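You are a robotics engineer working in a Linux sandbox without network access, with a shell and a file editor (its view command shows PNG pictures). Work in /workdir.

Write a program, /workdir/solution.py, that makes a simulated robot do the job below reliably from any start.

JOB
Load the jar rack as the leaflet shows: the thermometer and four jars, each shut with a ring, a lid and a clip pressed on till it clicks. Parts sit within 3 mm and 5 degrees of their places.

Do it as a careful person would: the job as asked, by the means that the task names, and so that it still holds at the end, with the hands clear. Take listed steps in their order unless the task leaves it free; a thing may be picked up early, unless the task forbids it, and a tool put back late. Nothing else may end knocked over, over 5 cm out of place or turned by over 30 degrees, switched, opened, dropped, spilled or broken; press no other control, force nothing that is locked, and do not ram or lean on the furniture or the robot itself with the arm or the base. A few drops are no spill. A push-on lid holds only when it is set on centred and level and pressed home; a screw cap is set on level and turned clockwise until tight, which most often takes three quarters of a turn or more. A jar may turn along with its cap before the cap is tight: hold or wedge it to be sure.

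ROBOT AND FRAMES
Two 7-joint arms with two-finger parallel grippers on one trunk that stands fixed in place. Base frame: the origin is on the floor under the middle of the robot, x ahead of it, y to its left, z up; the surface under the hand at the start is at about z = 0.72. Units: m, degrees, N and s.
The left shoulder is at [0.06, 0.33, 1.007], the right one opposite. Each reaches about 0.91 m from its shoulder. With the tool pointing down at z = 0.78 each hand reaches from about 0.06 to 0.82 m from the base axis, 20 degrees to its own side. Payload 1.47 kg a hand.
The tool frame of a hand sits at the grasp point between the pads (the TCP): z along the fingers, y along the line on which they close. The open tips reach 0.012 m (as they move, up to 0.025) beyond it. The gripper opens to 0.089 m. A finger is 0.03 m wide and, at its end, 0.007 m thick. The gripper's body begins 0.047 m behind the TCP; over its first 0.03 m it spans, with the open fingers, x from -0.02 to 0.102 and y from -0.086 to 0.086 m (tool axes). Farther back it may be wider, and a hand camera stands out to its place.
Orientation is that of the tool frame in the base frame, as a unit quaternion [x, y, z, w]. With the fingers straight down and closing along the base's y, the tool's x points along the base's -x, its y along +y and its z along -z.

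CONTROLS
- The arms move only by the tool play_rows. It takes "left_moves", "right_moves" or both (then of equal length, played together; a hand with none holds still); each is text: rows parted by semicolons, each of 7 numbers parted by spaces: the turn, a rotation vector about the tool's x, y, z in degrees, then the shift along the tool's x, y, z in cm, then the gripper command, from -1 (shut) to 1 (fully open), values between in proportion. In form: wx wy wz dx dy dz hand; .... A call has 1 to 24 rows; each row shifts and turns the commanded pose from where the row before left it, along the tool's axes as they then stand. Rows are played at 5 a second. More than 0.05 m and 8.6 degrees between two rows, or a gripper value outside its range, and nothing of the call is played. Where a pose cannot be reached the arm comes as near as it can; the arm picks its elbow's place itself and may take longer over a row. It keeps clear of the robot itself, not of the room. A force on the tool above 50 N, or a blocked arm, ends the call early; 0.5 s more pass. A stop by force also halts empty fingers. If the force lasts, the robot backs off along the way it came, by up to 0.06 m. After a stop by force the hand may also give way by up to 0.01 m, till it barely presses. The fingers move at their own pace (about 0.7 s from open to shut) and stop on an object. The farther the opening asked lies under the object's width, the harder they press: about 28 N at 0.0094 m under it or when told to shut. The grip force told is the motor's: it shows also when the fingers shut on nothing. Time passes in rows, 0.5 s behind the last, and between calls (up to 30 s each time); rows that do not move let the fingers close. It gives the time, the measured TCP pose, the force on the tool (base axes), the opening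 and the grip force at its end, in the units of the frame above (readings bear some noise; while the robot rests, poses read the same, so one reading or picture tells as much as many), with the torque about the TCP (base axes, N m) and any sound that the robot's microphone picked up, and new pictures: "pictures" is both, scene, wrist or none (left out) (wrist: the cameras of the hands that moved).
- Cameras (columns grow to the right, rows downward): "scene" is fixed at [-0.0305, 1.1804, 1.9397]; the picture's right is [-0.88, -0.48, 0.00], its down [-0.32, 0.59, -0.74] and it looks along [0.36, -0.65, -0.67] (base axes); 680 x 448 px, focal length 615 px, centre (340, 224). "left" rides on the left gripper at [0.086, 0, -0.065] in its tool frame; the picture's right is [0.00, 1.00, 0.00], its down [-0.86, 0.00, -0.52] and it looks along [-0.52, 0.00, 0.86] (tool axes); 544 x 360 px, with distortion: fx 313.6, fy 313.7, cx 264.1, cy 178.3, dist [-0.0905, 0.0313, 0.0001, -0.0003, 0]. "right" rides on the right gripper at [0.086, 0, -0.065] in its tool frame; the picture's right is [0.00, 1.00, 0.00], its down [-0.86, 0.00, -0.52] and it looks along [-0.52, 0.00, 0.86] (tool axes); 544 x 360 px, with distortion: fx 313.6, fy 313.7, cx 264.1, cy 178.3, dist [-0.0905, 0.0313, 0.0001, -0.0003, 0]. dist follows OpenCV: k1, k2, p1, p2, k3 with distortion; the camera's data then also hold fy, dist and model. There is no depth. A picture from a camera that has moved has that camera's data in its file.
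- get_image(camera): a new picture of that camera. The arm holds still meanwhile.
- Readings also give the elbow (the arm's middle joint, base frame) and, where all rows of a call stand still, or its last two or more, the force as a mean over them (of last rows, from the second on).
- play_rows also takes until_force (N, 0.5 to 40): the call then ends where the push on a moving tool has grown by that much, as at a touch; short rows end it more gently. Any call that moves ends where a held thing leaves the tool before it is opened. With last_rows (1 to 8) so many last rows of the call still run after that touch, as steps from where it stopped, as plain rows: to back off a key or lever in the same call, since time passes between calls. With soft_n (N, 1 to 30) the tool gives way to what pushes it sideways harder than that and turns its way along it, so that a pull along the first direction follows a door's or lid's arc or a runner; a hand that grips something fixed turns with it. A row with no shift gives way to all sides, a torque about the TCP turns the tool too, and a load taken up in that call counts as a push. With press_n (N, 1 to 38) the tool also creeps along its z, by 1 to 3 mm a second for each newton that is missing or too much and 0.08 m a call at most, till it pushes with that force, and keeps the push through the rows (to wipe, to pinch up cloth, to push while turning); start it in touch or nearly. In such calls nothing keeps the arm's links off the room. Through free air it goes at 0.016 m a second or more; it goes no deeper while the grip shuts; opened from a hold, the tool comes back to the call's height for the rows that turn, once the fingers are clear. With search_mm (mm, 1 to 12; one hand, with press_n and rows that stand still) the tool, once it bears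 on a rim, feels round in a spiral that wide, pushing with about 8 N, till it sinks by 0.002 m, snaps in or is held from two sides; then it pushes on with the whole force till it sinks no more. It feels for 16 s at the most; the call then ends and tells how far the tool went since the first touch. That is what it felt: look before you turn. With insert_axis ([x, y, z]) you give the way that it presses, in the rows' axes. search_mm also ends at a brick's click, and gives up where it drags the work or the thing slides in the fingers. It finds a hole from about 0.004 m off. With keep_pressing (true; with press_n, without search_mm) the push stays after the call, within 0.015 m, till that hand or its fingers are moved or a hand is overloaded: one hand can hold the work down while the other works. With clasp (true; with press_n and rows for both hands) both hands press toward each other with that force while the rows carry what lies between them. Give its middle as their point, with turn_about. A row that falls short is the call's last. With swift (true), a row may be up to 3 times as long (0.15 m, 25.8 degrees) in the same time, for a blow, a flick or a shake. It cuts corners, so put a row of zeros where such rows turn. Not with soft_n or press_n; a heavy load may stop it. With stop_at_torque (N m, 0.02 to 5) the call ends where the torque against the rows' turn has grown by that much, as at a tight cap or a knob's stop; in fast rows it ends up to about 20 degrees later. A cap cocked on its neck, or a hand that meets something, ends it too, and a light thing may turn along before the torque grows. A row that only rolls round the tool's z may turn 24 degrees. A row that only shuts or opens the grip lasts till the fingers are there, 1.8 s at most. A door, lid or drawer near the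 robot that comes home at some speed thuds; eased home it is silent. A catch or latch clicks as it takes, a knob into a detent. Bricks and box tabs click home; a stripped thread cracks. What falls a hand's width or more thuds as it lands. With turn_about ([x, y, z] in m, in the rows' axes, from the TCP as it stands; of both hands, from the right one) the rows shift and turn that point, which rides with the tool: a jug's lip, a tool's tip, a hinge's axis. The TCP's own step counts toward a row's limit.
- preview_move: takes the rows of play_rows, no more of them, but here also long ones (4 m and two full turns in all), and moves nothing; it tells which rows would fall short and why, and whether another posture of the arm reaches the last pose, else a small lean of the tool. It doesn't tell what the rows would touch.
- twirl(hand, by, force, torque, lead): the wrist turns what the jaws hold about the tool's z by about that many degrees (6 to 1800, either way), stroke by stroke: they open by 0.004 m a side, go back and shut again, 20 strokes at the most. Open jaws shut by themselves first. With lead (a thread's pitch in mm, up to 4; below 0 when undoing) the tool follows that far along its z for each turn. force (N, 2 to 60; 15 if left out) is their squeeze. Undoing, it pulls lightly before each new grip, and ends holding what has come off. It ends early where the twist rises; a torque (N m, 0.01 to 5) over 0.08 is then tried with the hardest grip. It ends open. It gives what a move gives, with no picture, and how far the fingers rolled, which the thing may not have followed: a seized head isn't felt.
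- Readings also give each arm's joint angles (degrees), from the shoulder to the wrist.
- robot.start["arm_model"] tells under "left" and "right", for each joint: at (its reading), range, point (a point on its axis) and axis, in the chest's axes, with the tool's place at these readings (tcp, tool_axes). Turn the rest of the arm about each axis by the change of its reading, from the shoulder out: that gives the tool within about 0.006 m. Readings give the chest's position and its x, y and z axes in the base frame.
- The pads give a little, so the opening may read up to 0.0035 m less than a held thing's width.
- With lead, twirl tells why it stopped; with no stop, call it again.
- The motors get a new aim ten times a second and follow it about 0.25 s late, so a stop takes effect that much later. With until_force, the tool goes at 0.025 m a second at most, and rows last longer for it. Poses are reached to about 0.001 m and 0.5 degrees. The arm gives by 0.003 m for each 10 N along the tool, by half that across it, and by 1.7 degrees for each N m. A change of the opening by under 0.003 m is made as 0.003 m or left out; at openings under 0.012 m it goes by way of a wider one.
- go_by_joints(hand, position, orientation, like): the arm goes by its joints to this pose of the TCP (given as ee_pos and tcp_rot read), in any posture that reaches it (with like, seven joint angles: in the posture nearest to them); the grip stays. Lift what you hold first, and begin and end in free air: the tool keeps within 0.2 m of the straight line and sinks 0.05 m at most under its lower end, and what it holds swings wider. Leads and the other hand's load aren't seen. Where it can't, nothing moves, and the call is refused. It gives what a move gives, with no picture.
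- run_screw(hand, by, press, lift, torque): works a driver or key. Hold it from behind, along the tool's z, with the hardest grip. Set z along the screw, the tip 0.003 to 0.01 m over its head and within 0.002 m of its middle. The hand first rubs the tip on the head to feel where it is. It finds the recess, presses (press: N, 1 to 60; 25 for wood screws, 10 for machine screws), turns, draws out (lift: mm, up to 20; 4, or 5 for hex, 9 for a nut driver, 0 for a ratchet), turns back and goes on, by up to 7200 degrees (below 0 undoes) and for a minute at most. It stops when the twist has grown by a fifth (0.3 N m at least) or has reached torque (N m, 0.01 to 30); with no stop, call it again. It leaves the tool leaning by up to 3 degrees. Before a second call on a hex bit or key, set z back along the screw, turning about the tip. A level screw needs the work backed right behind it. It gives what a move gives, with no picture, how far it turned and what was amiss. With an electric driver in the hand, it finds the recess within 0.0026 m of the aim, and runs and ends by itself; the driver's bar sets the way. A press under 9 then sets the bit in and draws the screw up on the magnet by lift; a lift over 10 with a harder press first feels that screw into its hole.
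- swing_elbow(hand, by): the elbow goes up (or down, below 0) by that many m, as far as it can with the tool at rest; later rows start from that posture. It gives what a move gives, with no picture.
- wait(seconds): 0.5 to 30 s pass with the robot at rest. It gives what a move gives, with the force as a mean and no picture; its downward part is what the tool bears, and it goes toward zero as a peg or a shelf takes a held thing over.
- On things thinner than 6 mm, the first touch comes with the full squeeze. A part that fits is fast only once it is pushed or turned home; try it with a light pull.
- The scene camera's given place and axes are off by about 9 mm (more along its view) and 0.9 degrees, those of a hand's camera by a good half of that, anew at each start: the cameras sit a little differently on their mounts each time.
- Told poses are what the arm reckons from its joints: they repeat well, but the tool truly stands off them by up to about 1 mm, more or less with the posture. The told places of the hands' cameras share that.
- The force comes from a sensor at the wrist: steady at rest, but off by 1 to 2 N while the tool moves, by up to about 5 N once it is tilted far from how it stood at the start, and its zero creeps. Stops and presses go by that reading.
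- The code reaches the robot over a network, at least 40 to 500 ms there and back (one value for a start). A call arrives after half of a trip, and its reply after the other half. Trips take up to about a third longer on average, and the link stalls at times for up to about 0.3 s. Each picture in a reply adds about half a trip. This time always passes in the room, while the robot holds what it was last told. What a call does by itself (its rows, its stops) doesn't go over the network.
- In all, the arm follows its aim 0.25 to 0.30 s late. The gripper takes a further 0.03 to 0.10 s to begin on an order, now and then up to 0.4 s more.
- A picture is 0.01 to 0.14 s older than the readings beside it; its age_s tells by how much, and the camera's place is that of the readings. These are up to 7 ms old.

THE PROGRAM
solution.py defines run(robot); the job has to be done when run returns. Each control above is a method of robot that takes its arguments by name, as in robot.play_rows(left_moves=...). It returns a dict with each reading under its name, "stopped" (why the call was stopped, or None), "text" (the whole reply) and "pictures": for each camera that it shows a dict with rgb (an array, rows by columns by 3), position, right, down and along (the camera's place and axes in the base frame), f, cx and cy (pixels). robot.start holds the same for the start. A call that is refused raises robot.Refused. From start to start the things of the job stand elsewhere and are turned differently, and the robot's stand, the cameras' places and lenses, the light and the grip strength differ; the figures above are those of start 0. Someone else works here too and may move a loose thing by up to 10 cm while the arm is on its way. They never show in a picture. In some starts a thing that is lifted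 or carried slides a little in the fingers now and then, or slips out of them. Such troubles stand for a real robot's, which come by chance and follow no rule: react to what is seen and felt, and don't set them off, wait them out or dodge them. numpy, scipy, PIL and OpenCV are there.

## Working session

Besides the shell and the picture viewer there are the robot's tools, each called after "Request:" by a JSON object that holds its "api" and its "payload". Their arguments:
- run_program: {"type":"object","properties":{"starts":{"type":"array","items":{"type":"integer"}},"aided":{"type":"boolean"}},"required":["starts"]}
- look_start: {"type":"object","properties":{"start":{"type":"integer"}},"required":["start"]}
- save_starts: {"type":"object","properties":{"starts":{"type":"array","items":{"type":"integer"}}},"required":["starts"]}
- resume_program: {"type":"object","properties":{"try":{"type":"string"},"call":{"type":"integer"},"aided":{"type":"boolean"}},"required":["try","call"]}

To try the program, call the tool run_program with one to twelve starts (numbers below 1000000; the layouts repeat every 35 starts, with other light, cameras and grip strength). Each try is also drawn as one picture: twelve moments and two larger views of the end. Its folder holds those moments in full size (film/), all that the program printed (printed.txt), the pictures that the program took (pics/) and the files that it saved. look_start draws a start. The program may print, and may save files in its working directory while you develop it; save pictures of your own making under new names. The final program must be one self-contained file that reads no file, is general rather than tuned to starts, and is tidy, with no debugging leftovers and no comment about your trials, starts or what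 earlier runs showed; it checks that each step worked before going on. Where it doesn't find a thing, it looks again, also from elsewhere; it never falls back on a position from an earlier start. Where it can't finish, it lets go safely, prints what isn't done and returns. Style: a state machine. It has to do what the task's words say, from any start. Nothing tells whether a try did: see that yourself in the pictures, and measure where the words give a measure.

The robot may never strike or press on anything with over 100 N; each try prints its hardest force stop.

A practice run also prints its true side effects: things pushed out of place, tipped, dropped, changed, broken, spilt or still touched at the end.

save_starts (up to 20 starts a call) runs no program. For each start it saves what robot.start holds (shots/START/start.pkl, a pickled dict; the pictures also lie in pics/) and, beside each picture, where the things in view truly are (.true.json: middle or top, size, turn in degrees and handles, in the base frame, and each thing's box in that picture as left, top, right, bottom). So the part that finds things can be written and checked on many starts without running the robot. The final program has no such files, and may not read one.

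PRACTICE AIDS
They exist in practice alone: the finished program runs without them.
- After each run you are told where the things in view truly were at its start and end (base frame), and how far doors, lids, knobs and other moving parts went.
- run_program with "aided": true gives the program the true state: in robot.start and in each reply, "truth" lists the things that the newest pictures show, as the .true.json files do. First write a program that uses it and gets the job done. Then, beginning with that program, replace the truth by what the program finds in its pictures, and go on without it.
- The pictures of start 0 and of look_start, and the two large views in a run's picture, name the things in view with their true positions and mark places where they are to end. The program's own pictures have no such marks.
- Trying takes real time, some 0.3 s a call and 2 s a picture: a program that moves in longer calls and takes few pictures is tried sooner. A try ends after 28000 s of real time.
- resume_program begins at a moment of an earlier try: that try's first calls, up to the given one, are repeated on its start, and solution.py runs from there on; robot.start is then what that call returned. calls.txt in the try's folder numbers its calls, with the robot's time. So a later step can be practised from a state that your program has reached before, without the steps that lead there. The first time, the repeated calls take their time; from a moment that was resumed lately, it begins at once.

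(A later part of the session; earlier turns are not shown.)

```bash
cd /workdir; cat src/e_find.py
```

```text
# ---------------------------------------------------------------- finding things in pictures

FLAT = np.array([1, 1, 0.001, 0.001, 0.001, 1])
VIEW_ERROR = 0.0003
TIPS = np.array([0, -12, 12, -24, 24]) * DEG
score_of = attrgetter("score")


def agreement(shape, frames, views, slop, masked=True):
    """For each of many poses, how well the pictures' edges run along the shape's outline, give or take slop."""
    total, count = np.zeros(len(frames)), np.zeros(len(frames))
    for view in views:
        if not view.inside(view.project(apply(frames[::1 + len(frames) // 8], shape.edges[:, :3]))).any():
            continue
        grain = cv2.GaussianBlur(view.grain, (0, 0), np.clip(0.6 * slop * view.scale(place_of(frames[0])), 0.5, 8))
        for first in range(0, len(frames), 160):
            part = slice(first, first + 160)
            points, tangents, shown = shape.outline(frames[part], view.eye)
            pixels, normal = view.normals(points, tangents)
            shown &= view.sees(pixels) if masked else view.inside(pixels)
            total[part] += np.sum(dot(view.sample(grain, pixels), doubled(normal)) * shown, -1)
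            count[part] += shown.sum(-1)
    return total / (count + 0.3 * count.max() + 1)


def uncovered(points, view, others):
    """Which of a cluster of points none of the other things hides."""
    middle = points.reshape(-1, 3).mean(0)
    way, size = view.eye - middle, np.linalg.norm(points - middle, axis=-1).max()
    free = np.ones(points.shape[:-1], bool)
    for other in others:
        along = np.clip((other.place - middle) @ way / (way @ way), 0, 1)
        if np.linalg.norm(middle + along * way - other.place) < size + other.kind.shape.size:
            free &= ~other.hides(points + 0.003 * unit(view.eye - points), view.eye)
    return free


def likeness(kind, frames, views, others=()):
    """For each of many poses, how much the kind's paint shows on it rather than beside it."""
    shares = []
    for marks in kind.marks, kind.beside:
        total, count = 0, 0.1
        for view in views:
            points, shown = shown_marks(marks, frames, view.eye)
            pixels, shown = view.project(points), shown * uncovered(points, view, others)
            seen = shown * view.sees(pixels)
            total += np.sum(view.paint(kind.paint, pixels) * seen, -1)
            count += seen.sum(-1) + 0.3 * shown.sum(-1) / len(views)
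        shares.append(total / count)
    return 1.15 * (shares[0] - 0.7 * shares[1])


def in_sight(shape, frames, view, masked=True):
    points, tangents, shown = shape.outline(frames, view.eye)
    pixels = view.project(points)
    return points, tangents, shown & (view.sees(pixels) if masked else view.inside(pixels))


def exposure(thing, outlook, others):
    """How many of a thing's edge samples would show."""
    points, _, shown = in_sight(thing.kind.shape, thing.frame, outlook)
    return np.sum(shown & uncovered(points, outlook, others))


def sightings(shape, frame, view, reach, others=(), masked=True):
    """The shape's visible edge samples, with offset, clearness and slope of the edges found there."""
    points, tangents, shown = in_sight(shape, frame, view, masked)
    shown &= uncovered(points, view, others)
    if not shown.any():
        return np.zeros((0, 3)), np.zeros(0), np.zeros(0), np.zeros((0, 3))
    return points[shown], *view.edges(points[shown], tangents[shown], reach)


def leverage(points, slope, pivot):
    """How edge offsets answer to a shift along, and a turn about, the pivot's axes."""
    return np.c_[slope @ pivot[:3, :3], np.cross(points - place_of(pivot), slope) @ pivot[:3, :3]]


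def robust_step(rows, offsets, clear, spread, moved, reach):
    """The step that explains the offsets best, given each unknown's spread and how far it has moved."""
    rows, step = rows * spread, np.zeros(len(spread))
    for _ in range(5):
        weight = clear / (1 + ((offsets - rows @ step) / max(0.4, reach / 3)) ** 2)
        step = np.linalg.solve((rows.T * weight) @ rows + np.eye(len(spread)),
                               (rows.T * weight) @ offsets - moved / spread)
    return step * spread


def settle(kind, frame, views, spread, others=(), axes=np.eye(3), reaches=(3, 3, 2, 2)):
    """Pulls a pose onto the pictures' edges; each picture may be off a little. The score tells how much shows there."""
    spread = np.r_[spread, np.full(3 * len(views), VIEW_ERROR * (len(views) > 1) + 1e-6)]
    moved = np.zeros(len(spread))
    for reach in reaches:
        seen = [sightings(kind.shape, shifted(frame, nudge), view, reach, others)
                for view, nudge in zip(views, moved[6:].reshape(-1, 3))]
        points, offsets, clear, slope = map(np.concatenate, zip(*seen))
        pivot = pose(axes, place_of(frame))
        rows = np.c_[leverage(points, slope, pivot), block_diag(*[sighting[3] for sighting in seen])]
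        step = robust_step(rows, offsets, clear, spread, moved, reach)
        frame, moved = pivot @ motion(step[:6]) @ np.linalg.inv(pivot) @ frame, moved + step
    slack = 0.5 + 0.0003 * np.linalg.norm(slope, axis=1)
    found = np.sum(clear * np.exp(-((offsets - rows @ step) / slack) ** 2))
    found /= 0.7 * len(clear) + 0.3 * sum(in_sight(kind.shape, frame, view)[2].sum() for view in views) + 10
    return Thing(kind, frame, found * np.clip(kind.plain + likeness(kind, frame[None], views, others)[0], 0, 1))


def narrow(kind, frames, views, slop, spread, others=(), axes=np.eye(3), tries=4):
    """The best fit near any of many rough poses: rank, scatter and rank again, then settle the best few."""
    dice = np.random.default_rng(0)
    scatter, given = spread / spread[:3].max(), frames[:len(frames) == 1]
    while True:
        merit = agreement(kind.shape, frames, views, slop) + 0.3 * likeness(kind, frames, views)
        frames = frames[np.argsort(-merit)[:16]]
        if slop < 0.0015:
            break
        steps = dice.normal(size=(len(frames), 320 // len(frames), 6)) * scatter * 0.7 * slop
        steps[:, 0] = 0
        pivots = pose(axes, place_of(frames))[:, None]
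        frames = (pivots @ motion(steps) @ np.linalg.inv(pivots) @ frames[:, None]).reshape(-1, 4, 4)
        slop *= 0.55
    fits = [settle(kind, frame, views, spread, others, axes) for frame in (*given, *frames[:tries])]
    return max(fits, key=score_of)


def looseness(kind, shift=0.004):
    """The spread of a pose: its shift, and a turn that moves the thing's rim as far."""
    return shift * np.r_[1, 1, 1, np.ones(3) / kind.shape.size]


def track(thing, views, others, slop=0.004):
    """The thing where the pictures show it now, if it has but slid a little."""
    others = [other for other in others if other is not thing]
    return narrow(thing.kind, thing.frame[None], views, slop, FLAT * looseness(thing.kind), others)


def showing(views, point):
    return [view for view in views if view.sees(view.project(point[None]))[0]]


def find_furniture(kind, views, others):
    """Looks all over the table, but for the others' places, for one of the large things."""
    spots = grid(np.arange(0.25, 1.05, 0.035), around(0.7, 0.035), [TABLE])
    spots = spots[np.all([apart(spots, other.place) > 0.1 for other in others] + [spots[:, 2] > 0], 0)]
    frames = pose(headings(15)[:1 if kind is RACK else 24 if kind is LEAFLET else 6, None], spots).reshape(-1, 4, 4)
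    frames = frames[np.argsort(-likeness(kind, frames, views))]
    fits, (tries, step) = [], (6, 0.04) if kind is LEAFLET else (16, 0.2)
    while len(fits) < tries and not any(fit.score > max(1.3 * kind.sure, 0.38) for fit in fits):
        away = apart(place_of(frames), place_of(frames[0]))
        best, frames = frames[away < 0.1][:12], frames[away > step]
        for twist in headings(15, 90) if kind is RACK else UPRIGHT if kind is LEAFLET else headings(90):
            fits.append(narrow(kind, best @ pose(twist, 0 * Z), views, 0.02, FLAT * looseness(kind), tries=1))
    return max(fits, key=score_of)


class Planes:
    """The pictures laid onto level planes and averaged there: edges agree at the height where they truly are."""
    CELL, STOREY, BORDER = 0.002, 0.004, 40

    def __init__(self, views, middle, reach):
        self.views, self.made = views, {}
        xs, ys = (middle[i] + around(reach[i] + self.BORDER * self.CELL, self.CELL) for i in (0, 1))
        self.points = grid(xs, ys, [0]).reshape(len(xs), len(ys), 3)

    def layers(self, storey, paint):
        """The two parts of the edges' doubled normals, and the paint."""
        if (storey, paint) not in self.made:
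            total, count = 0, 0.5
            for view in self.views:
                pixels = view.project(self.points + storey * self.STOREY * Z)
                seen = cv2.erode(view.sees(pixels).astype(np.float32), None)[..., None]
                grain = grain_of(view.sample(view.smooth, pixels), 0.05 * view.sample(view.light, pixels))
                total, count = total + seen * np.dstack([grain * [-1, 1], view.paint(paint, pixels)]), count + seen
            self.made[storey, paint] = cv2.split(cv2.GaussianBlur((total / count).astype(np.float32), (0, 0), 0.7))
        return self.made[storey, paint]

    def match(self, kind, frame):
        """For each cell, how well the kind would fit there, turned and raised like the frame."""
        points, tangents, shown = kind.shape.outline(frame, 10 * Z)
        shown = np.flatnonzero(shown & (np.abs(tangents[:, 2]) < 0.7))
        shown = shown[::1 + len(shown) // 45]
        points, tangents = points[shown], unit(tangents[shown] * (1, 1, 0))
        normals = doubled(np.cross(tangents, Z)) / (len(shown) + 8)
        beyond = points + 0.035 * tangents * np.sign(dot(points, tangents))[:, None]
        terms = [(point, layer, weight * normal[layer]) for places, weight in ((points, 1), (beyond, -0.6))
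                 for point, normal in zip(places, normals) for layer in (0, 1)]
        for marks, weight in (kind.marks, 0.3), (kind.beside, -0.2):
            points, shown = shown_marks(marks, frame, 10 * Z)
            terms += [(point, 2, weight * share / shown.sum()) for point, share in zip(points, shown) if share]
        rows, columns = np.array(self.points.shape[:2]) - 2 * self.BORDER
        merit = np.zeros((rows, columns), np.float32)
        for point, layer, weight in terms:
            i, j = np.clip(np.rint(point[:2] / self.CELL).astype(int) + self.BORDER, 0, 2 * self.BORDER)
            image = self.layers(round(point[2] / self.STOREY), kind.paint)[layer]
            cv2.scaleAdd(image[i:i + rows, j:j + columns], weight, merit, merit)
        return merit

    def search(self, kind):
        """Rough poses of all that looks like the kind, best first."""
        ways = [np.concatenate([kind.resting(leaning(360 if kind.spins and pitch % 180 == 0 else 10, pitch), floor)
                                for floor in floors]) for pitch, floors in kind.rests]
        spots = self.points[self.BORDER:-self.BORDER, self.BORDER:-self.BORDER]
        merits, rough = [], []
        for frames in ways + [kind.resting(turns, TABLE) for turns in kind.leans]:
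            best, which = 0, 0
            for index, frame in enumerate(frames):
                merit = self.match(kind, frame)
                best, which = np.maximum(merit, best), np.where(merit > best, index, which)
            peaks = (best == cv2.dilate(best, np.ones((11, 11)))) & (best > 0.15)
            merits.append(best[peaks])
            rough.append(shifted(frames[which[peaks]], spots[peaks]))
        return np.concatenate(rough)[np.argsort(-np.concatenate(merits))]


def air_under(thing, others):
    """The gap between a thing and what is under it; below zero if it would stick in that."""
    points, inset = apply(thing.frame, thing.kind.shape.skin), 0.0012
    gap = points[:, 2].min() - TABLE
    for other in others:
        if other.kind is not LEAFLET and apart(other.place, thing.place) < other.kind.shape.size + 0.04:
            inverse = np.linalg.inv(other.frame)
            hit = first_hit(other.kind.shape.solids, apply(inverse, points + 0.01 * Z),
                            apply(inverse, points - 0.09 * Z), inset)
            gap = min(gap, 0.1 * np.min(hit, where=hit > 0, initial=1) - 0.01 - inset)
    return gap


def at_rest(thing, views, others=()):
    """The thing as it would lie firm on a floor, if it nearly does; that is the likelier pose."""
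    kind, frame = thing.kind, thing.frame
    for pitch, floors in kind.rests:
        up = frame[2, :3] * (1, 1, 0) if kind.spins else np.sign(frame[2, 1]) * Y
        up = np.sin(pitch * DEG) * unit(up) + np.cos(pitch * DEG) * Z
        if frame[2, :3] @ up > np.cos(8 * DEG):
            turns = aligning(frame[:3, :3] @ up, Z) @ frame[None, :3, :3]
            firm = min((kind.resting(turns, floor)[0] for floor in floors), key=lambda f: abs(f[2, 3] - frame[2, 3]))
            if abs(firm[2, 3] - frame[2, 3]) < 0.005:
                firm = settle(kind, shifted(firm, thing.place * (1, 1, 0)), views, FLAT * looseness(kind), others)
                return Thing(kind, firm.frame, 1.12 * firm.score)
    return Thing(kind, frame)


def refit(kind, frame, views, others=(), slop=0.003, tips=(0,)):
    """The resting thing near a rough pose, which is also tried tipped about its x by each of the angles."""
    views = showing(views, place_of(frame))
    if not views:
        return Thing(kind, frame)
    fits = [narrow(kind, frame @ pose(turn(X, [tip]), 0 * Z), views, slop, looseness(kind), others, tries=2)
            for tip in tips]
    if kind.spins and abs(frame[2, 2]) < 0.5:
        reversed_ = pose(turn(Z, np.pi) @ frame[:3, :3], place_of(frame) + np.outer(around(0.012, 0.004), frame[:3, 2]))
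        fits.append(narrow(kind, reversed_, views, slop, looseness(kind), others, tries=2))
    fits += [at_rest(fit, views, others) for fit in fits]
    for fit in fits:
        fit.score *= 1 - 0.25 * ramp(abs(air_under(fit, others)), 0.001, 0.005)
    return max(fits, key=score_of)


def find_parts(kind, planes, others=(), likely=()):
    """All that may be parts of a kind on the floors or at the likely poses, best first, but for the other things."""
    def fresh(place, known):
        return all(np.linalg.norm(place - thing.place) > 0.02 for thing in known if thing.kind is kind)

    fits = [refit(kind, frame, planes.views, others, slop) for frame in likely for slop in (0.002, 0.006)]
    for frame in planes.search(kind):
        away = np.array([np.linalg.norm(fit.place - place_of(frame)) for fit in fits])
        taken = any(gap < 0.045 and fit.score > 0.5 for gap, fit in zip(away, fits)) and kind.spins
        if fresh(place_of(frame), others) and not taken and np.sum(away < 0.02) < 3:
            fits.append(refit(kind, frame, planes.views, others))
        if len(fits) > 2 * len(likely) + kind.count * (4 if kind.spins else 9):
            break
    found = []
    for fit in sorted(fits, key=score_of, reverse=True):
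        if fit.score > 0.8 * kind.sure and fresh(fit.place, [*found, *others]):
            found.append(fit)
    return found


def spun_like(thing, frame):
    """The thing's pose; if it is round, spun about its axis to be most like the frame."""
    if not thing.kind.spins:
        return thing.frame
    return pose(aligning(frame[:3, 2], thing.frame[:3, 2]) @ frame[:3, :3], thing.place)


def lies_at(kind, frame, views, others, tolerance=0.004):
    """The thing, if the pictures show it within a tolerance of a pose, and no lean or lift fits them better."""
    firm = narrow(kind, frame[None], views, 0.003, FLAT * looseness(kind), others)
    free = narrow(kind, frame[None], views, 0.004, looseness(kind), others)
    for fit in firm, free:
        if (fit.score > max(0.7 * kind.sure, free.score / 1.12) and abs(fit.place[2] - frame[2, 3]) < 0.003
                and apart(fit.place, place_of(frame)) < tolerance
                and angle_between(spun_like(fit, frame), frame) < tolerance / 0.045):
            return Thing(kind, pose(firm.frame[:3, :3], (*fit.place[:2], frame[2, 3])), fit.score)
    return None


def measure_load(load, view):
    """Where a held thing is in the tool's frame. It may have slid or turned between the pads, but seldom has."""
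    kind, frame, axes = load.kind, view.tool @ load.frame, view.tool[:3, :3]
    sliding, turning = (looseness(kind) * (1, 0.1, 1, 0.1, share, 0.1) for share in (0.1, 1))
    fits = {1.0: settle(kind, frame, [view], sliding * (0.2, 1, 0.2, 1, 1, 1), axes=axes),
            1.1: narrow(kind, frame[None], [view], 0.004, sliding, axes=axes),
            1.25: narrow(kind, frame[None], [view], 0.006, turning, axes=axes)}
    best = fits[max(fits, key=lambda doubt: fits[doubt].score / doubt)]
    if best.score < 0.8 * kind.sure:
        return Thing(kind, load.frame, best.score)
    return Thing(kind, np.linalg.inv(view.tool) @ spun_like(best, frame), best.score)


def tool_for_load(load, target, like):
    """The tool's pose that brings a held thing to a target; of many such poses, the one most like the given."""
    return spun_like(Thing(load.kind, target), like @ load.frame) @ np.linalg.inv(load.frame)


def learn_table(lens, views):
    """The table's colour is the commonest one among the lit pixels."""
    chroma = np.concatenate([view.chroma[view.smooth.max(-1) > 0.6 * np.median(view.smooth)] for view in views])
    counts, bins, _ = np.histogram2d(*chroma.T, bins=around(0.6, 0.01))
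    peak = np.unravel_index(np.argmax(ndimage.gaussian_filter(counts, 1.5)), counts.shape)
    lens.table = (bins[list(peak)] + 0.005).astype(np.float32)


def find_mount(lens, finger_views):
    """A first place of the camera on the hand, from where the fingers show."""
    shifts = grid(around(0.022, 0.002), around(0.016, 0.002), around(0.022, 0.002))
    lens.mount = CAMERA_MOUNT
    merit = sum(agreement(finger_shape(view.gap), view.tool @ pose(UPRIGHT, -shifts), [view], 0.0015, masked=False)
                for view in finger_views)
    lens.mount = shifted(CAMERA_MOUNT, shifts[np.argmax(merit)])


def calibrate(lens, finger_views, views, things):
    """Fits the camera's place on the hand and the poses of flat things together."""
    spread = np.r_[[0.003] * 3, [0.6 * DEG] * 3, np.concatenate([FLAT * looseness(t.kind) for t in things])]
    moved = np.zeros(len(spread))
    for reach in 6, 5, 4, 3, 3, 2, 2, 2:
        rows, offsets, clear = [], [], []
        sources = [(view, 0, sightings(finger_shape(view.gap), view.tool, view, reach + 2, masked=False))
                   for view in finger_views]
        sources += [(view, 6 * slot, sightings(thing.kind.shape, thing.frame, view, reach, set(things) - {thing}))
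                    for view in views for slot, thing in enumerate(things, 1)]
        for view, slot, (points, offset, weight, slope) in sources:
            block = np.zeros((len(points), len(spread)))
            block[:, :6] = -leverage(points, slope, view.camera)
            if slot:
                block[:, slot:slot + 6] = leverage(points, slope, pose(np.eye(3), things[slot // 6 - 1].place))
            rows, offsets, clear = rows + [block], offsets + [offset], clear + [weight * (1 if slot else 2)]
        step = robust_step(*map(np.concatenate, (rows, offsets, clear)), spread, moved, reach)
        moved += step
        lens.mount = lens.mount @ motion(step[:6])
        for thing, part in zip(things, step[6:].reshape(-1, 6)):
            thing.frame = pose(turn(part[3:], 1.0) @ thing.frame[:3, :3], thing.place + part[:3])
```

```bash
cd /workdir; cat src/f_plan.py
```

```text
# ---------------------------------------------------------------- room for the hand

HOVER = 0.07
HAND_BODY = np.concatenate([solid.skin(0.016) for solid in (
    Block((-22, 33), (-52, 52), (-100, -47)), Block((-38, 40), (-52, 52), (-145, -100)),
    Block((-57, -30), (-18, 18), (-120, -72)), Block((38, 72), (-15, 15), (-125, -90)),
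    Block((72, 103), (-15, 15), (-100, -59)), Block((103, 116), (-15, 15), (-100, -75)),
    Drum(42, (-200, -145)), Drum(55, (-300, -200)))])


@cache
def hand_cloud(width, slack):
    """The hand while it opens from a width by a slack a side: points, and the room they need beside and below."""
    fingers = finger_solids(width, slack)
    gap = 1000 * (width + 2 * slack)
    knuckles = [Block((-10, 10), sorted((side * 500 * width, side * (58 + gap / 3))), (-75, -24 - 370 * width))
                for side in (-1, 1)]
    return [(np.concatenate([solid.skin(0.004) for solid in fingers[::3]]), 0.0015, 0.0),
            (np.concatenate([solid.skin(0.007) for solid in fingers[1::3] + fingers[2::3] + knuckles]), 0.003, 0.002),
            (HAND_BODY, 0.0075, 0.003)]


def backed_off(tools, by=0.02):
    """Tool poses drawn back along the pads, as nearly upward as may be."""
    closing = tools[..., :3, 1]
    return shifted(tools, by * unit(Z - closing * closing[..., 2:]))


class Ground:
    """The height of everything on the table, as a map."""
    CELL = 0.0015
    XS, YS = np.arange(0.05, 1.2, CELL), around(0.95, CELL)

    def __init__(self, clutter, things=()):
        self.height = np.broadcast_to(clutter, (len(self.XS), len(self.YS))).astype(np.float32)
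        self.widened = [self.height]
        for thing in things:
            solids, inverse = thing.kind.shape.solids, np.linalg.inv(thing.frame)
            i, j = self.cells(apply(thing.frame, np.concatenate([solid.corners for solid in solids])))
            rows, columns = slice(max(i.min() - 1, 0), i.max() + 2), slice(max(j.min() - 1, 0), j.max() + 2)
            tops, patch = grid(self.XS[rows], self.YS[columns], [TABLE + 0.5]), self.height[rows, columns]
            hit = first_hit(solids, apply(inverse, tops), apply(inverse, tops - 0.5 * Z), -0.0002)
            patch[:] = np.maximum(patch, TABLE + 0.5 - 0.0002 - 0.5 * hit.reshape(patch.shape))

    def cells(self, points):
        return tuple(np.clip((points[..., i] - axis[0]) / self.CELL + 0.5, 0, len(axis) - 1).astype(int)
                     for i, axis in enumerate((self.XS, self.YS)))

    def under(self, points, margin):
        """The greatest height within a margin of each point."""
        steps = round(margin / self.CELL)
        while len(self.widened) <= steps:
            brush = cv2.getStructuringElement(cv2.MORPH_CROSS if len(self.widened) % 2 == 0 else cv2.MORPH_RECT, (3, 3))
            self.widened.append(cv2.dilate(self.widened[-1], brush))
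        return self.widened[steps][self.cells(points)]

    def clearance(self, tools, cloud):
        """How far each pose could sink before the cloud lacks room; only the sign counts once it is below zero."""
        room = np.full(len(tools), np.inf)
        for points, beside, below in cloud:
            alive = np.flatnonzero(room > 0)
            for first in range(0, len(alive), 200):
                part = alive[first:first + 200]
                places = apply(tools[part], points)
                room[part] = np.minimum(room[part], np.min(places[..., 2] - self.under(places, beside), 1) - below)
        return room

    def room_to_grip(self, tools, width, slack):
        """The hand's clearance at gripping poses and on its way into them."""
        room = self.clearance(tools, hand_cloud(width, slack))
        slanted = (room > 0) & (np.abs(tools[:, 2, 1]) > 0.1)
        room[slanted] = np.minimum(room[slanted], self.clearance(backed_off(tools[slanted]), hand_cloud(width, slack)))
        return room

    def strain(self, arm, tools):
        """As Arm.solve, but also without a way where the forearm would come near something."""
        q, strain = arm.solve(tools)
        joints = arm.forward(q)[1]
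        forearm = joints[:, 4, None] + np.linspace(0, 1, 7)[:, None] * (joints[:, 3] - joints[:, 4])[:, None]
        clear = np.all(forearm[..., 2] - 0.07 > self.under(forearm, 0.045), 1)
        return q, np.where(clear, strain, np.inf)

    def open_spots(self, count=7):
        """Flat places with much room round them, within easy reach."""
        height = self.height[::4, ::4]
        brush = cv2.getStructuringElement(cv2.MORPH_ELLIPSE, (21, 21))
        flat = (cv2.dilate(height, brush) - cv2.erode(height, brush) < 0.001) & (height < BOARD + 0.001)
        room = ndimage.distance_transform_edt(height < BOARD + 0.004) * 4 * self.CELL
        spots = np.c_[grid(self.XS[::4], self.YS[::4]), height.ravel()]
        merit = np.where(flat, np.minimum(room, 0.16), -np.inf).ravel() - 0.3 * apart(spots, (0.5, 0))
        found = []
        while len(found) < count and np.isfinite(merit.max()):
            found.append(spots[np.argmax(merit)])
            merit[apart(spots, found[-1]) < 0.12] = -np.inf
        return found


TABLE_SPOTS = grid(Ground.XS[::4], Ground.YS[::4], [TABLE]).reshape(len(Ground.XS[::4]), -1, 3)


def bare_table(views):
    return np.any([(view.paint("table", pixels) > 0.3) & view.sees(pixels)
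                   for view in views for pixels in [view.project(TABLE_SPOTS)]], 0)


def table_ends(views):
    """The least and the greatest y at which the table is seen; walls and cupboards may stand beyond."""
    depth = ndimage.binary_opening(bare_table(views), np.ones((5, 5))).sum(0) * 4 * Ground.CELL
    return Ground.YS[::4][depth > 0.06][[0, -1]]


def find_clutter(views, things):
    """Heights for whatever else covers the table, and for all that is not seen to be table."""
    known = Ground(TABLE, things).under(TABLE_SPOTS, 0.012) > TABLE + 0.001
    covered = ndimage.binary_opening(~(known | bare_table(views)), np.ones((5, 5)))
    rise = np.minimum(ndimage.distance_transform_edt(covered) * 4 * Ground.CELL * 0.8, 0.05)
    return TABLE + np.kron(rise, np.ones((4, 4)))[:len(Ground.XS), :len(Ground.YS)]


# ---------------------------------------------------------------- grips

@dataclass(eq=False)
class Hold:
    """Two faces of a thing for the pads (sizes in mm).

    The jaws close along the axis across the middle; the hand comes from the given angles round that axis.
    The face holds samples of the faces, of which the pads should cover as many as wanted.
    The hold bears the thing up to the given tilt.
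    """
    axis: np.ndarray
    middle: tuple
    width: float
    face: np.ndarray
    wanted: int
    angles: range
    cost: float = 0.0
    seats: bool = True
    tilt: float = 181


def rim_hold(width, low, high, wanted, angles, **more):
    return Hold(Y, (0, 0, (low + high) / 2), width, grid([0], [0], np.arange(low + 0.25, high, 0.5)),
                2 * wanted, angles, **more)


BLOCK_SIDE = grid(around(10, 2), [0], np.arange(10, 21, 2))
HOLDS = {
    JAR: [rim_hold(54, 25, 30, 5, range(-40, 41, 10), tilt=25),
          rim_hold(48, -22, 18, 24, range(-150, 151, 10), cost=0.5)],
    RING: [rim_hold(54, -1.5, 1.5, 3, range(-35, 36, 7))],
    LID: [rim_hold(54, -8, 2.6, 8, range(-40, 41, 8)), rim_hold(54, -8, 2.6, 8, range(150, 211, 10), seats=False)],
    CLIP: [Hold(Y, (0, 0, 15), 12, BLOCK_SIDE, 45, range(-40, 41, 10)),
           Hold(X, (0, 0, -3), 60.3, grid([0], around(5, 1), np.arange(-19, 10, 2)), 50, range(-180, 180, 10), 0.5),
           Hold(Z, (0, 0, 15), 12.4, grid(around(10, 2), around(5, 1), [15]), 70,
                (*range(-140, -39, 10), *range(40, 141, 10)), 0.3, False),
           Hold(Y, (0, 0, 15), 12, BLOCK_SIDE, 45, range(140, 221, 10), 1, False),
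           Hold(X, (28.95, 0, -5), 2.4, grid([29], around(5, 1), np.arange(-14, 6, 2)), 60, range(40, 321, 10), 2, False)],
    THERMOMETER: [rim_hold(17.8, 53, 65, 11, range(-40, 41, 10)),
                  rim_hold(15, 15, 45, 20, range(-120, 121, 10), cost=1)]}


def tried(tools, failures):
    """How often each pose, or one much like it, has failed."""
    return sum((np.linalg.norm(place_of(tools) - place_of(failure), axis=1) < 0.02)
               & (np.sum(tools[:, :3, :3] * failure[:3, :3], (1, 2)) > 2.85) for failure in failures)


class Grips:
    """All grips on a kind of thing: the tool's pose in the thing's frame, the hold, and how poor the grip is."""

    def __init__(self, kind):
        turns, rows = [], []
        places = grid(around(12, 4), (-6, -3, 0, 2, 4, 6, 8, 11, 14, 18)) / 1000
        for index, hold in enumerate(HOLDS[kind]):
            width, front = hold.width / 1000, X if hold.axis is Z else -Z
            for angle, flip in product(hold.angles, (1,) if kind.spins or hold.axis is Y else (1, -1)):
                closing, along = flip * hold.axis, turn(hold.axis, angle * DEG) @ front
                rot = np.c_[np.cross(closing, along), closing, along]
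                middles = np.c_[places[:, 0], 0 * places[:, 0], tip_depth(width) - places[:, 1]]
                tools = pose(rot, np.array(hold.middle) / 1000 - middles @ rot.T)
                x, _, z = np.moveaxis(apply(np.linalg.inv(tools), hold.face / 1000), -1, 0)
                cover = np.sum((np.abs(x) < 0.013) & (np.abs(tip_depth(width) - 0.014 - z) < 0.013), 1) / hold.wanted
                skin = apply(np.linalg.inv(tools), kind.shape.skin)
                blocked = np.any([np.all((skin > solid.low + 0.0004) & (skin < solid.high - 0.0004), -1).any(1)
                                  for solid in finger_solids(width + 0.0004, 0.003) + [PALM]], 0)
                cost = hold.cost + 2 * np.clip(1 - cover, 0, 1) ** 2 + (places[:, 0] / 0.025) ** 2
                if kind in (RING, LID):
                    cost += ramp(np.abs(unit(place_of(tools @ CAMERA_MOUNT))[:, 2]), np.cos(55 * DEG), np.cos(75 * DEG))
                rows += [(tool, len(turns), index, poor) for tool, poor, good
                         in zip(tools, cost, (cover > 0.35) & ~blocked) if good]
                turns.append(pose(rot, np.array(hold.middle) / 1000 - 0.012 * along))
        self.kind, self.turns = kind, np.array(turns)
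        self.tools, self.turn, self.hold, self.cost = map(np.array, zip(*rows))
        self.seats = np.array([hold.seats for hold in HOLDS[kind]])[self.hold]
        self.spins = pose(headings(15 if kind.spins else 180), 0 * Z)

    def options(self, frames, arms, ground, failures=()):
        """The cost of each grip for each resting pose and arm, and the spin of the thing that gives it."""
        frames = frames[:, None] @ self.spins
        rough = frames[:, :, None] @ self.turns
        down = rough[..., 2, 2] < -np.cos(66 * DEG)
        down &= np.abs(rough[..., 2, 1]) < np.sin(42 * DEG)
        strain = np.full((len(arms),) + down.shape, np.inf)
        for own, arm in zip(strain, arms):
            near = down & (np.linalg.norm(place_of(rough @ WRIST) - arm.shoulder, axis=-1) < 0.72)
            if near.any():
                own[near] = ground.strain(arm, shifted(rough[near], 0.04 * Z))[1]
        strain = (strain + 0.8 * (1 + rough[..., 2, 2]) + 2 * rough[..., 2, 1] ** 2)[..., self.turn]
        cramp = np.full(strain.shape[1:], np.inf)
        for index, hold in enumerate(HOLDS[self.kind]):
            borne = tilt_of(frames)[..., None] < hold.tilt * DEG
            which = np.nonzero(np.isfinite(strain).any(0) & (self.hold == index) & borne)
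            tools = frames[which[:2]] @ self.tools[which[2]]
            room = ground.room_to_grip(tools, hold.width / 1000, SLACKS[-1])
            fits = room > 0.0007
            cost = np.where(fits, 0.8 * ramp(room, 0.0025, 0.0007), np.inf)
            cost[fits] += 0.5 * (ground.room_to_grip(tools[fits], hold.width / 1000, SLACKS[1]) < 0.0007)
            cramp[which] = cost + 1.5 * tried(tools, failures)
        cost = np.moveaxis(strain + cramp, 0, 1)
        return cost.min(2), cost.argmin(2)


PALM = Block((-25, 36), (-55, 55), (-100, -43))
SLACKS = 0.010, 0.0065, 0.0035
grips_on = cache(Grips)


@dataclass(eq=False)
class Move:
    """One pick and place: to a seat, or (seat None) to a free spot for a better grip, or (no target) to the other hand."""
    thing: Thing
    arm: Arm
    hold: Hold
    grip: np.ndarray
    source: np.ndarray
    target: np.ndarray = None
    seat: int = None


def levelled(thing):
    """The thing's frame; if it is round, spun so that its x is level."""
    frame = thing.frame
    if not thing.kind.spins or tilt_of(frame) < 0.01:
        return frame
    level = unit(np.cross(Z, frame[:3, 2]))
    return pose(np.c_[level, np.cross(frame[:3, 2], level), frame[:3, 2]], thing.place)


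def stages_for(kind, ground):
    """Poses in which a kind of part may be set down for a while."""
    return np.concatenate([shifted(kind.resting(turns, spot[2]), spot * (1, 1, 0))
                           for spot in ground.open_spots() for turns in kind.stands])


def plan_move(things, seats, arms, ground_without, failures):
    """The first move of the cheapest way to bring one of the things to one of the seats, or None."""
    kind, ground = things[0].kind, ground_without(None)
    grips = grips_on(kind)
    step_cost = 2 + grips.cost
    sources = np.array([levelled(thing) for thing in things])
    picks, pick_spins = map(np.concatenate, zip(*[grips.options(source[None], arms, ground_without(thing), failures)
                                                  for thing, source in zip(things, sources)]))
    targets = np.array(list(seats.values()))
    places, place_spins = grips.options(shifted(targets, kind.drop * Z), arms, ground, failures)
    places = np.where(grips.seats, places, np.inf)
    hardest = np.argsort(-np.minimum(places.min((1, 2)), 99) * np.isfinite(places.min((1, 2))))[0]
    onward = np.where(np.arange(len(targets)) == hardest, 0, np.inf)
    if np.min(picks.min(0) + places[hardest] + step_cost) > 5:
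        stages = stages_for(kind, ground)
        more, more_spins = grips.options(stages, arms, ground, failures)
        targets, places, place_spins = (np.concatenate(both) for both in
                                        ((targets, stages), (places, more), (place_spins, more_spins)))
        onward = np.r_[onward, np.full(len(stages), np.inf)]
        for _ in range(3):
            ahead = np.min(places + onward[:, None, None], 0) + step_cost
            onward[len(seats):] = np.min(more + ahead, (1, 2))
    ahead = places + onward[:, None, None]
    total = picks + np.where((kind is LID) & ~grips.seats, 9, ahead.min(0)) + step_cost
    if not np.isfinite(total.min()):
        return None
    thing, arm, grip = np.unravel_index(np.argmin(total), total.shape)
    target = np.argmin(ahead[:, arm, grip])
    move = Move(things[thing], arms[arm], HOLDS[kind][grips.hold[grip]], grips.tools[grip],
                sources[thing] @ grips.spins[pick_spins[thing, arm, grip]])
    if np.isfinite(ahead[target, arm, grip]):
        move.target = targets[target] @ grips.spins[place_spins[target, arm, grip]]
        move.seat = list(seats)[target] if target < len(seats) else None
    return move


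def plan_hand_over(load, giver, taker, ground):
    """Poses in which two hands face each other round a lid, with their jaws crosswise."""
    turns = turn(Z, np.radians((-30, 0, 30)))[:, None] @ turn(X, giver.outward * np.pi / 2) @ headings(15)
    frames = pose(turns.reshape(-1, 1, 3, 3), grid((0.45, 0.55, 0.65), [0], (1.0, 1.1))).reshape(-1, 4, 4)
    offers = frames @ np.linalg.inv(load.frame)
    closing = np.linalg.inv(load.frame)[:3, 1] * (1, 1, 0)
    grip = pose(np.c_[unit(closing), np.cross(-Z, unit(closing)), -Z], (tip_depth(0.054) - 0.0055) * Z)
    cost = 0
    for arm, tools in (giver, offers), (taker, frames @ grip), (taker, frames @ shifted(grip, HOVER * Z)):
        cost += np.where(ground.clearance(tools, hand_cloud(FULL_GAP, 0.0)) > 0.03, ground.strain(arm, tools)[1], np.inf)
    if not np.isfinite(cost.min()):
        raise Trouble("no way to turn the lid over")
    return offers[np.argmin(cost)], grip


def plan_press(clip, arms, ground):
    """The arm and the pose at which the lowest edge of its shut finger tips bears on the middle of a clip's top."""
    heading, lean = (grid(range(0, 360, 15), range(-50, 51, 10)) * DEG).T
    turns = turn(Z, heading) @ FINGERS_DOWN @ turn(Y, lean)
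    edges = np.outer(-0.013 * np.sign(lean), X) + tip_depth(0) * Z
    tools = pose(turns, clip.place + 0.0212 * Z - dot(turns, edges[:, None]))
    cost = np.abs(lean) + 2 * np.abs(turns[:, :, 2] @ clip.frame[:3, 1])
    cost[ground.room_to_grip(tools, 0.0, SLACKS[-1]) < 0.002] = np.inf
    cost = cost + [ground.strain(arm, shifted(tools, 0.04 * Z))[1] for arm in arms]
    if not np.isfinite(cost.min()):
        raise Trouble("no way to press on the clip")
    arm, best = np.unravel_index(np.argmin(cost), cost.shape)
    return arms[arm], tools[best]


def plan_set_down(load, move, ground, failures):
    """The tool's pose that puts a load back, or else on a free spot; or None."""
    frames = np.concatenate([move.source[None], stages_for(load.kind, ground)])[:, None] @ grips_on(load.kind).spins
    tools, width = frames.reshape(-1, 4, 4) @ np.linalg.inv(load.frame), move.hold.width / 1000
    cost = 2.0 * (np.arange(len(tools)) >= frames.shape[1]) + tools[:, 2, 2] + 9 * tried(tools, failures)
    cost += 6 * (ground.room_to_grip(tools, width, SLACKS[-1]) < -0.001)
    fits = (tools[:, 2, 2] < -0.4) & (ground.room_to_grip(shifted(tools, 0.015 * Z), width, SLACKS[-1]) > 0)
    cost[fits] += ground.strain(move.arm, shifted(tools[fits], HOVER * Z))[1]
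    cost[~fits] = np.inf
    return tools[np.argmin(cost)] if np.isfinite(cost.min()) else None
```

```bash
cd /workdir; sed -n 1,330p src/g_job.py
```

```text
# ---------------------------------------------------------------- what is where

SEAT_HEIGHTS = {JAR: 0.049, RING: 0.0805, LID: 0.0897, CLIP: 0.091, THERMOMETER: 0.078}
TUBE = len(CUPS)
JAR_TOP = BOARD + 0.08


class Bench:
    """What is known of the table: the furniture, the loose parts, and the stack of parts on each seat of the rack.

    Hints are where parts may be. One with a score was glimpsed there; one without is a place to search round.
    """

    def __init__(self):
        self.furniture, self.loose, self.hints = {}, [], []
        self.stacks, self.clicked = [[] for _ in range(TUBE + 1)], set()
        self.clutter, self.ends = TABLE + 0.28, np.array([-0.6, 0.6])

    @property
    def seated(self):
        return sum(self.stacks, [])

    @property
    def things(self):
        return [*self.furniture.values(), *self.loose, *self.seated]

    def others(self, thing):
        return [other for other in self.things if other is not thing]

    def ground(self, without=None):
        """The height map, with walls beyond the table's ends."""
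        walls = 2.0 * ((Ground.YS < self.ends[0]) | (Ground.YS > self.ends[1]))
        return Ground(self.clutter + walls, self.others(without) + [hint for hint in self.hints if hint.score])

    def airspace(self):
        """The ground for free moves: while jars are loose, one may have been put anywhere."""
        floor = JAR_TOP if self.furniture and self.due is JAR else TABLE
        return Ground(np.clip(self.ground().height, floor, TABLE + 0.28))

    def missing(self, kind):
        return kind.count - sum(thing.kind is kind for thing in self.things)

    def suspect(self, kind, place):
        self.hints.insert(0, Thing(kind, pose(np.eye(3), (*place[:2], BOARD))))

    def doubt(self, thing):
        """Asks for a close look at a thing's place, and then for a search round it."""
        self.suspect(thing.kind, thing.place)
        self.hints.insert(0, Thing(thing.kind, thing.frame, thing.kind.sure))

    def weed(self):
        """Drops the hints that known parts account for."""
        self.hints = [hint for hint in self.hints if self.missing(hint.kind) and not (
            hint.score and any(np.linalg.norm(hint.place - thing.place) < 0.02 for thing in self.loose))]

    def seat_frame(self, kind, seat):
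        """Where a part belongs. The rack's x is kept on the side of its square that lies nearest to the base's y."""
        rack, stack = self.furniture[RACK].frame, self.stacks[seat]
        middle = apply(rack, np.c_[np.r_[CUPS, [[0, 0]]] / 1000, np.zeros(TUBE + 1)])[seat]
        if stack:
            middle = stack[-1 if kind is CLIP else 0].place
        return pose(rack[:3, :3], (*middle[:2], TABLE + SEAT_HEIGHTS[kind]))

    def bearer(self, seat):
        """What the next part on a seat comes to lie on; None for no seat."""
        return None if seat is None else [self.furniture[RACK], *self.stacks[seat]][-1]

    def open_seats(self, kind):
        level, seats = (0, [TUBE]) if kind is THERMOMETER else (PARTS.index(kind), range(TUBE))
        return {seat: self.seat_frame(kind, seat) for seat in seats if len(self.stacks[seat]) == level}

    def seats_near(self, kind, place=None, reach=np.inf):
        return [frame for frame in self.open_seats(kind).values()
                if place is None or apart(place_of(frame), place) < reach]

    @property
    def due(self):
        """The kind of part whose turn it is."""
        return next((kind for kind in PARTS if self.open_seats(kind)), None)

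    @property
    def unpressed(self):
        """The seats on which a clip stands that has not clicked yet."""
        return [seat for seat, stack in enumerate(self.stacks)
                if stack and stack[-1].kind is CLIP and seat not in self.clicked]

    @property
    def undone(self):
        done = [part.kind for part in self.seated if part.kind is not CLIP] + [CLIP] * len(self.clicked)
        return [kind.name for kind in PARTS if done.count(kind) < kind.count]

    def adopt(self, thing, views):
        """Notes a part that was found: as seated if it lies on an open seat, or else as loose."""
        for seat, frame in self.open_seats(thing.kind).items():
            if np.linalg.norm(thing.place - place_of(frame)) < 0.01:
                seated = lies_at(thing.kind, frame, views, self.things)
                if seated:
                    return self.stacks[seat].append(seated)
        return self.loose.append(thing)

    def move_rack(self, frame):
        rack = self.furniture[RACK]
        frame = nearest_turn(frame, 90, rack.frame[:3, 0])
        for thing in self.seated:
            thing.frame = frame @ np.linalg.inv(rack.frame) @ thing.frame
        rack.frame = frame


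# ---------------------------------------------------------------- moving and looking

TOUCH, PUSH = 4.0, 42.0
SURVEY_SPOTS = (((0.52, 0.33, 1.21), (0.62, 0.28, TABLE), 0), ((0.76, 0.33, 1.20), (0.68, 0.28, TABLE), 0),
                ((0.66, 0.06, 1.20), (0.69, 0.08, TABLE), -15))


def nearest_turn(frame, step, heading):
    """The frame, turned about its z by the multiple of a step that brings its x nearest to a heading."""
    return max(frame @ pose(headings(step), 0 * Z), key=lambda option: option[:3, 0] @ heading)


def hovering(tool):
    return shifted(backed_off(tool), (HOVER - 0.02) * Z)


def eased(need):
    """The least amounts along a way that meet each need and change gently."""
    steps = np.arange(len(need))
    return np.maximum(need - 0.02 * np.abs(steps - steps[:, None]), 0).max(1)[:, None]


class Body:
    """Both arms with their cameras. One works while the other is parked; the load is posed in the tool's frame."""

    def __init__(self, robot, bench):
        self.robot, self.bench = robot, bench
        self.arms = [Arm(robot, side) for side in ("left", "right")]
        self.lenses = {arm: Lens(robot.start["pictures"][arm.side]) for arm in self.arms}
        self.parked = set()
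        self.load = None

    def play(self, arm, *goals, **options):
        """As Arm.play, but a stop is trouble, unless it is the touch that was asked for."""
        stopped = arm.play(goals, **options)
        if stopped and "left the tool" in stopped and self.load:
            self.lose_load(arm)
        if stopped and "until_force" not in options:
            arm.play(arm.trail, step=0.02)
            raise (OutOfReach if stopped == "out of reach" else Trouble)(f"a move was {stopped}")
        return bool(stopped)

    def lose_load(self, arm):
        kind, self.load = self.load.kind, None
        self.bench.suspect(kind, place_of(arm.measured))
        raise Trouble(f"the {kind.name} slipped out of the fingers")

    def carried(self, tool):
        return [Thing(self.load.kind, tool @ self.load.frame)] if self.load else []

    def bulk(self, arm):
        """Points all over the hand and its load, with the room that they need in free moves."""
        points = [part[0] for part in hand_cloud(arm.gap, 0.0)]
        points += [apply(load.frame, load.kind.shape.skin) for load in self.carried(np.eye(4))]
        return np.concatenate(points), 0.02, 0.018

    def park(self, arm):
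        if arm not in self.parked:
            self.reach(arm, arm.tool_at(raised(-18 * DEG, 10 * DEG)))
            self.parked.add(arm)

    def travel(self, arm, goal):
        for other in self.arms:
            if other is not arm:
                self.park(other)
        self.parked.discard(arm)
        self.reach(arm, goal)

    def reach(self, arm, goal):
        """Takes the tool to a pose. A poor posture of the arm is put right; with a load, only if it has to be."""
        with suppress(OutOfReach):
            if self.load or not arm.wound_up:
                self.sweep(arm, goal)
                if self.load or not arm.wound_up:
                    return
        self.unwind(arm)
        self.sweep(arm, goal)

    def unwind(self, arm):
        """With the upper arm about upright, the joints can turn back while the hand hardly moves."""
        q = arm.solve(arm.aim[None])[0][0]
        swing, roll = np.clip(q[0], -10 * DEG, 60 * DEG), np.clip(q[6], -2, 2)
        with suppress(OutOfReach):
            self.sweep(arm, arm.tool_at(raised(swing, 2 * DEG, roll)))
        arm.jump(raised(swing, 10 * DEG, roll))

    def sweep(self, arm, goal):
        """Takes the tool to a pose, high enough over everything on the way and within the table's ends."""
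        way, bulk = arm.route(goal), self.bulk(arm)
        for side, end in zip((-1, 1), self.bench.ends):
            out = np.max(side * apply(way, bulk[0])[..., 1], 1)
            way = shifted(way, -side * eased(out - max(side * end, out[0], out[-1])) * Y)
        lift = eased(-self.bench.airspace().clearance(way, [bulk])) * (len(way) > 2)
        self.play(arm, *shifted(way, lift * Z)[int(lift[0, 0] < 0.002):], goal, step=0.048, rest=1)
        droop = arm.forward(arm.solve(goal[None])[0])[1][0, 3, 2] - arm.read("elbow")[2]
        if droop > 0.03:
            arm.reading = self.robot.swing_elbow(hand=arm.side, by=float(droop))

    def regard(self, arm, tool, thing=None):
        """A picture from over a pose; from a little aside, if the load or something else would hide the thing."""
        offsets = grid(around(0.06, 0.03), around(0.06, 0.03), [0])
        tools, cost = shifted(hovering(tool), offsets), np.linalg.norm(offsets, axis=1)
        if thing:
            ground, others = self.bench.ground(), self.bench.others(thing)
            shown = np.array([exposure(thing, Outlook(self.lenses[arm], place, arm.gap), others + self.carried(place))
                              for place in tools])
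            fits = np.isfinite(ground.strain(arm, tools)[1]) & (ground.clearance(tools, [self.bulk(arm)]) > 0)
            cost = np.where(fits | (cost == 0), 2.5 * cost - np.minimum(shown / (shown.max() + 1), 0.75), np.inf)
        self.travel(arm, tools[np.argmin(cost)])
        return self.look(arm)

    def look(self, arm):
        picture = self.robot.get_image(camera=arm.side)["pictures"][arm.side]
        return View(picture, self.lenses[arm], float(arm.read("finger_gap")))

    def look_at(self, point, distance, count=2, arms=None):
        """Pictures of a point from well apart, by the arm that gets there most easily."""
        heading, bearing, rise, farther = grid(*[np.arange(0, 360, 30) * DEG] * 2, np.radians((48, 60, 72, 88)), (0, 0.1)).T
        ways = np.c_[np.cos(rise) * np.cos(bearing), np.cos(rise) * np.sin(bearing), np.sin(rise)]
        tools = tool_for_view(point + (distance + farther[:, None]) * ways, point, heading)
        ground, airspace = self.bench.ground(), self.bench.airspace()
        sight = point + 0.01 * Z + np.arange(0.05, distance, 0.01)[:, None] * ways[:, None]
        cost = 0.1 * np.sum(ground.under(sight, 0.009) > sight[..., 2], 1) + np.abs(rise - 60 * DEG)
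        cost += 1 + tools[:, 2, 2] + 12 * farther
        cloud = [(part[0], 0.02, 0.015) for part in hand_cloud(FULL_GAP, 0.0)]
        cost[np.minimum(ground.clearance(tools, cloud), airspace.clearance(tools, cloud)) < 0] = np.inf
        options = {arm: ground.strain(arm, tools) for arm in arms or self.arms}
        arm = min(options, key=lambda arm: np.sort(cost + options[arm][1])[8] + 0.3 * (arm in self.parked))
        (q, strain), views = options[arm], []
        for _ in range(count):
            total = cost + strain + 0.4 * np.abs(q - arm.joints).max(1)
            if not np.isfinite(total.min()):
                break
            self.travel(arm, tools[np.argmin(total)])
            views.append(self.look(arm))
            alike = ways @ ways[np.argmin(total)]
            cost = np.where(alike < np.cos(15 * DEG), cost + 4 * ramp(alike, np.cos(50 * DEG), 1), np.inf)
        return views

    def lower(self, arm, desired, view, beyond=0.0):
        """Goes down to a pose as seen in the view, and beyond it, till a touch.

        Returns whether there was a touch, and the height that is left over the pose.
        """
        goal = pose(arm.aim[:3, :3] @ view.tool[:3, :3].T @ desired[:3, :3], place_of(desired + arm.aim - view.tool))
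        entry = backed_off(goal)
        self.play(arm, shifted(entry, (arm.aim[2, 3] - entry[2, 3]) * Z), rest=1)
        sag = arm.aim[2, 3] - arm.measured[2, 3]
        creep = [backed_off(goal, by) for by in spaced(-beyond, 0.006, 0.002)[::-1]]
        touched = self.play(arm, entry, *creep, step=0.01, until_force=TOUCH)
        return touched, arm.measured[2, 3] + sag - goal[2, 3]

    def rise(self, arm):
        self.play(arm, backed_off(arm.aim), hovering(arm.aim), step=0.015, rest=1)

    def open_round(self, arm, tool, width):
        """Opens the fingers round a thing as widely as is handy and as there is room for."""
        ground = self.bench.ground()
        slack = next((slack for slack in SLACKS if ground.room_to_grip(tool[None], width, slack)[0] > 0), SLACKS[-1])
        arm.play(gap=width + 2 * slack, rest=1)

    def let_go(self, arm):
        self.load = None
        self.open_round(arm, arm.aim, round(float(arm.read("finger_gap")), 3))
        self.rise(arm)
        arm.play(gap=FULL_GAP, rest=1)

    def grip(self, arm, kind, width):
        if kind is RING:
            self.pinch_lightly(arm, width)
        else:
            arm.play(gap=max(width - 0.0095, 0), rest=2)
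        if not -0.006 < arm.read("finger_gap") - width < 0.004:
            raise Trouble(f"the fingers did not close on the {kind.name}")

    @staticmethod
    def pinch_lightly(arm, width):
        """Feels for the opening at which the pads just hold a rubber ring; a harder grip squeezes it out."""
        gap = width - 0.002
        for attempt in range(14):
            arm.play(gap=gap, rest=2)
            force = arm.read("grip_force")
            if 0.25 < force < 1.05:
                return
            arm.play(gap=gap + 0.006)
            gap += min((force - 0.6) / 3000, 0.0003 if attempt else 0.002) if force > 1 else -0.00015
        raise Trouble("no light grip on the ring")

    @staticmethod
    def press(arm, force):
        """Pushes down harder and harder, yielding sideways, till something clicks or gives way; then eases off.

        Returns how far the tool sank.
        """
        aim, start, rest = arm.aim, place_of(arm.measured), arm.read("ft_force")
        for _ in range(16):
            push = arm.read("ft_force") - rest
            if arm.clicks or np.linalg.norm(push) > force or start[2] - arm.measured[2, 3] > 0.004:
                break
            if arm.play([shifted(arm.aim, push * (1, 1, 0) / 3000 - min(force / 4000, 0.004) * Z)], step=0.002):
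                break
        arm.play([shifted(aim, place_of(arm.measured) - start)], step=0.005, rest=1)
        return start[2] - arm.measured[2, 3]

    def coax(self, arm, left):
        """Lets a load that bears on a chamfer find its way in. Returns the height that is left then."""
        level = arm.measured[2, 3] - left
        if self.press(arm, 9) > 0.002:
            self.play(arm, shifted(arm.aim, (level - 0.007 - arm.measured[2, 3]) * Z), step=0.002, until_force=TOUCH)
        return arm.measured[2, 3] - level


# ---------------------------------------------------------------- the state machine

class Job:
    """Each state is a method that returns the next one."""
    MOST_TROUBLES, MOST_MOVES, MOST_SURVEYS = 40, 70, 7

    def __init__(self, robot):
        self.bench = Bench()
```

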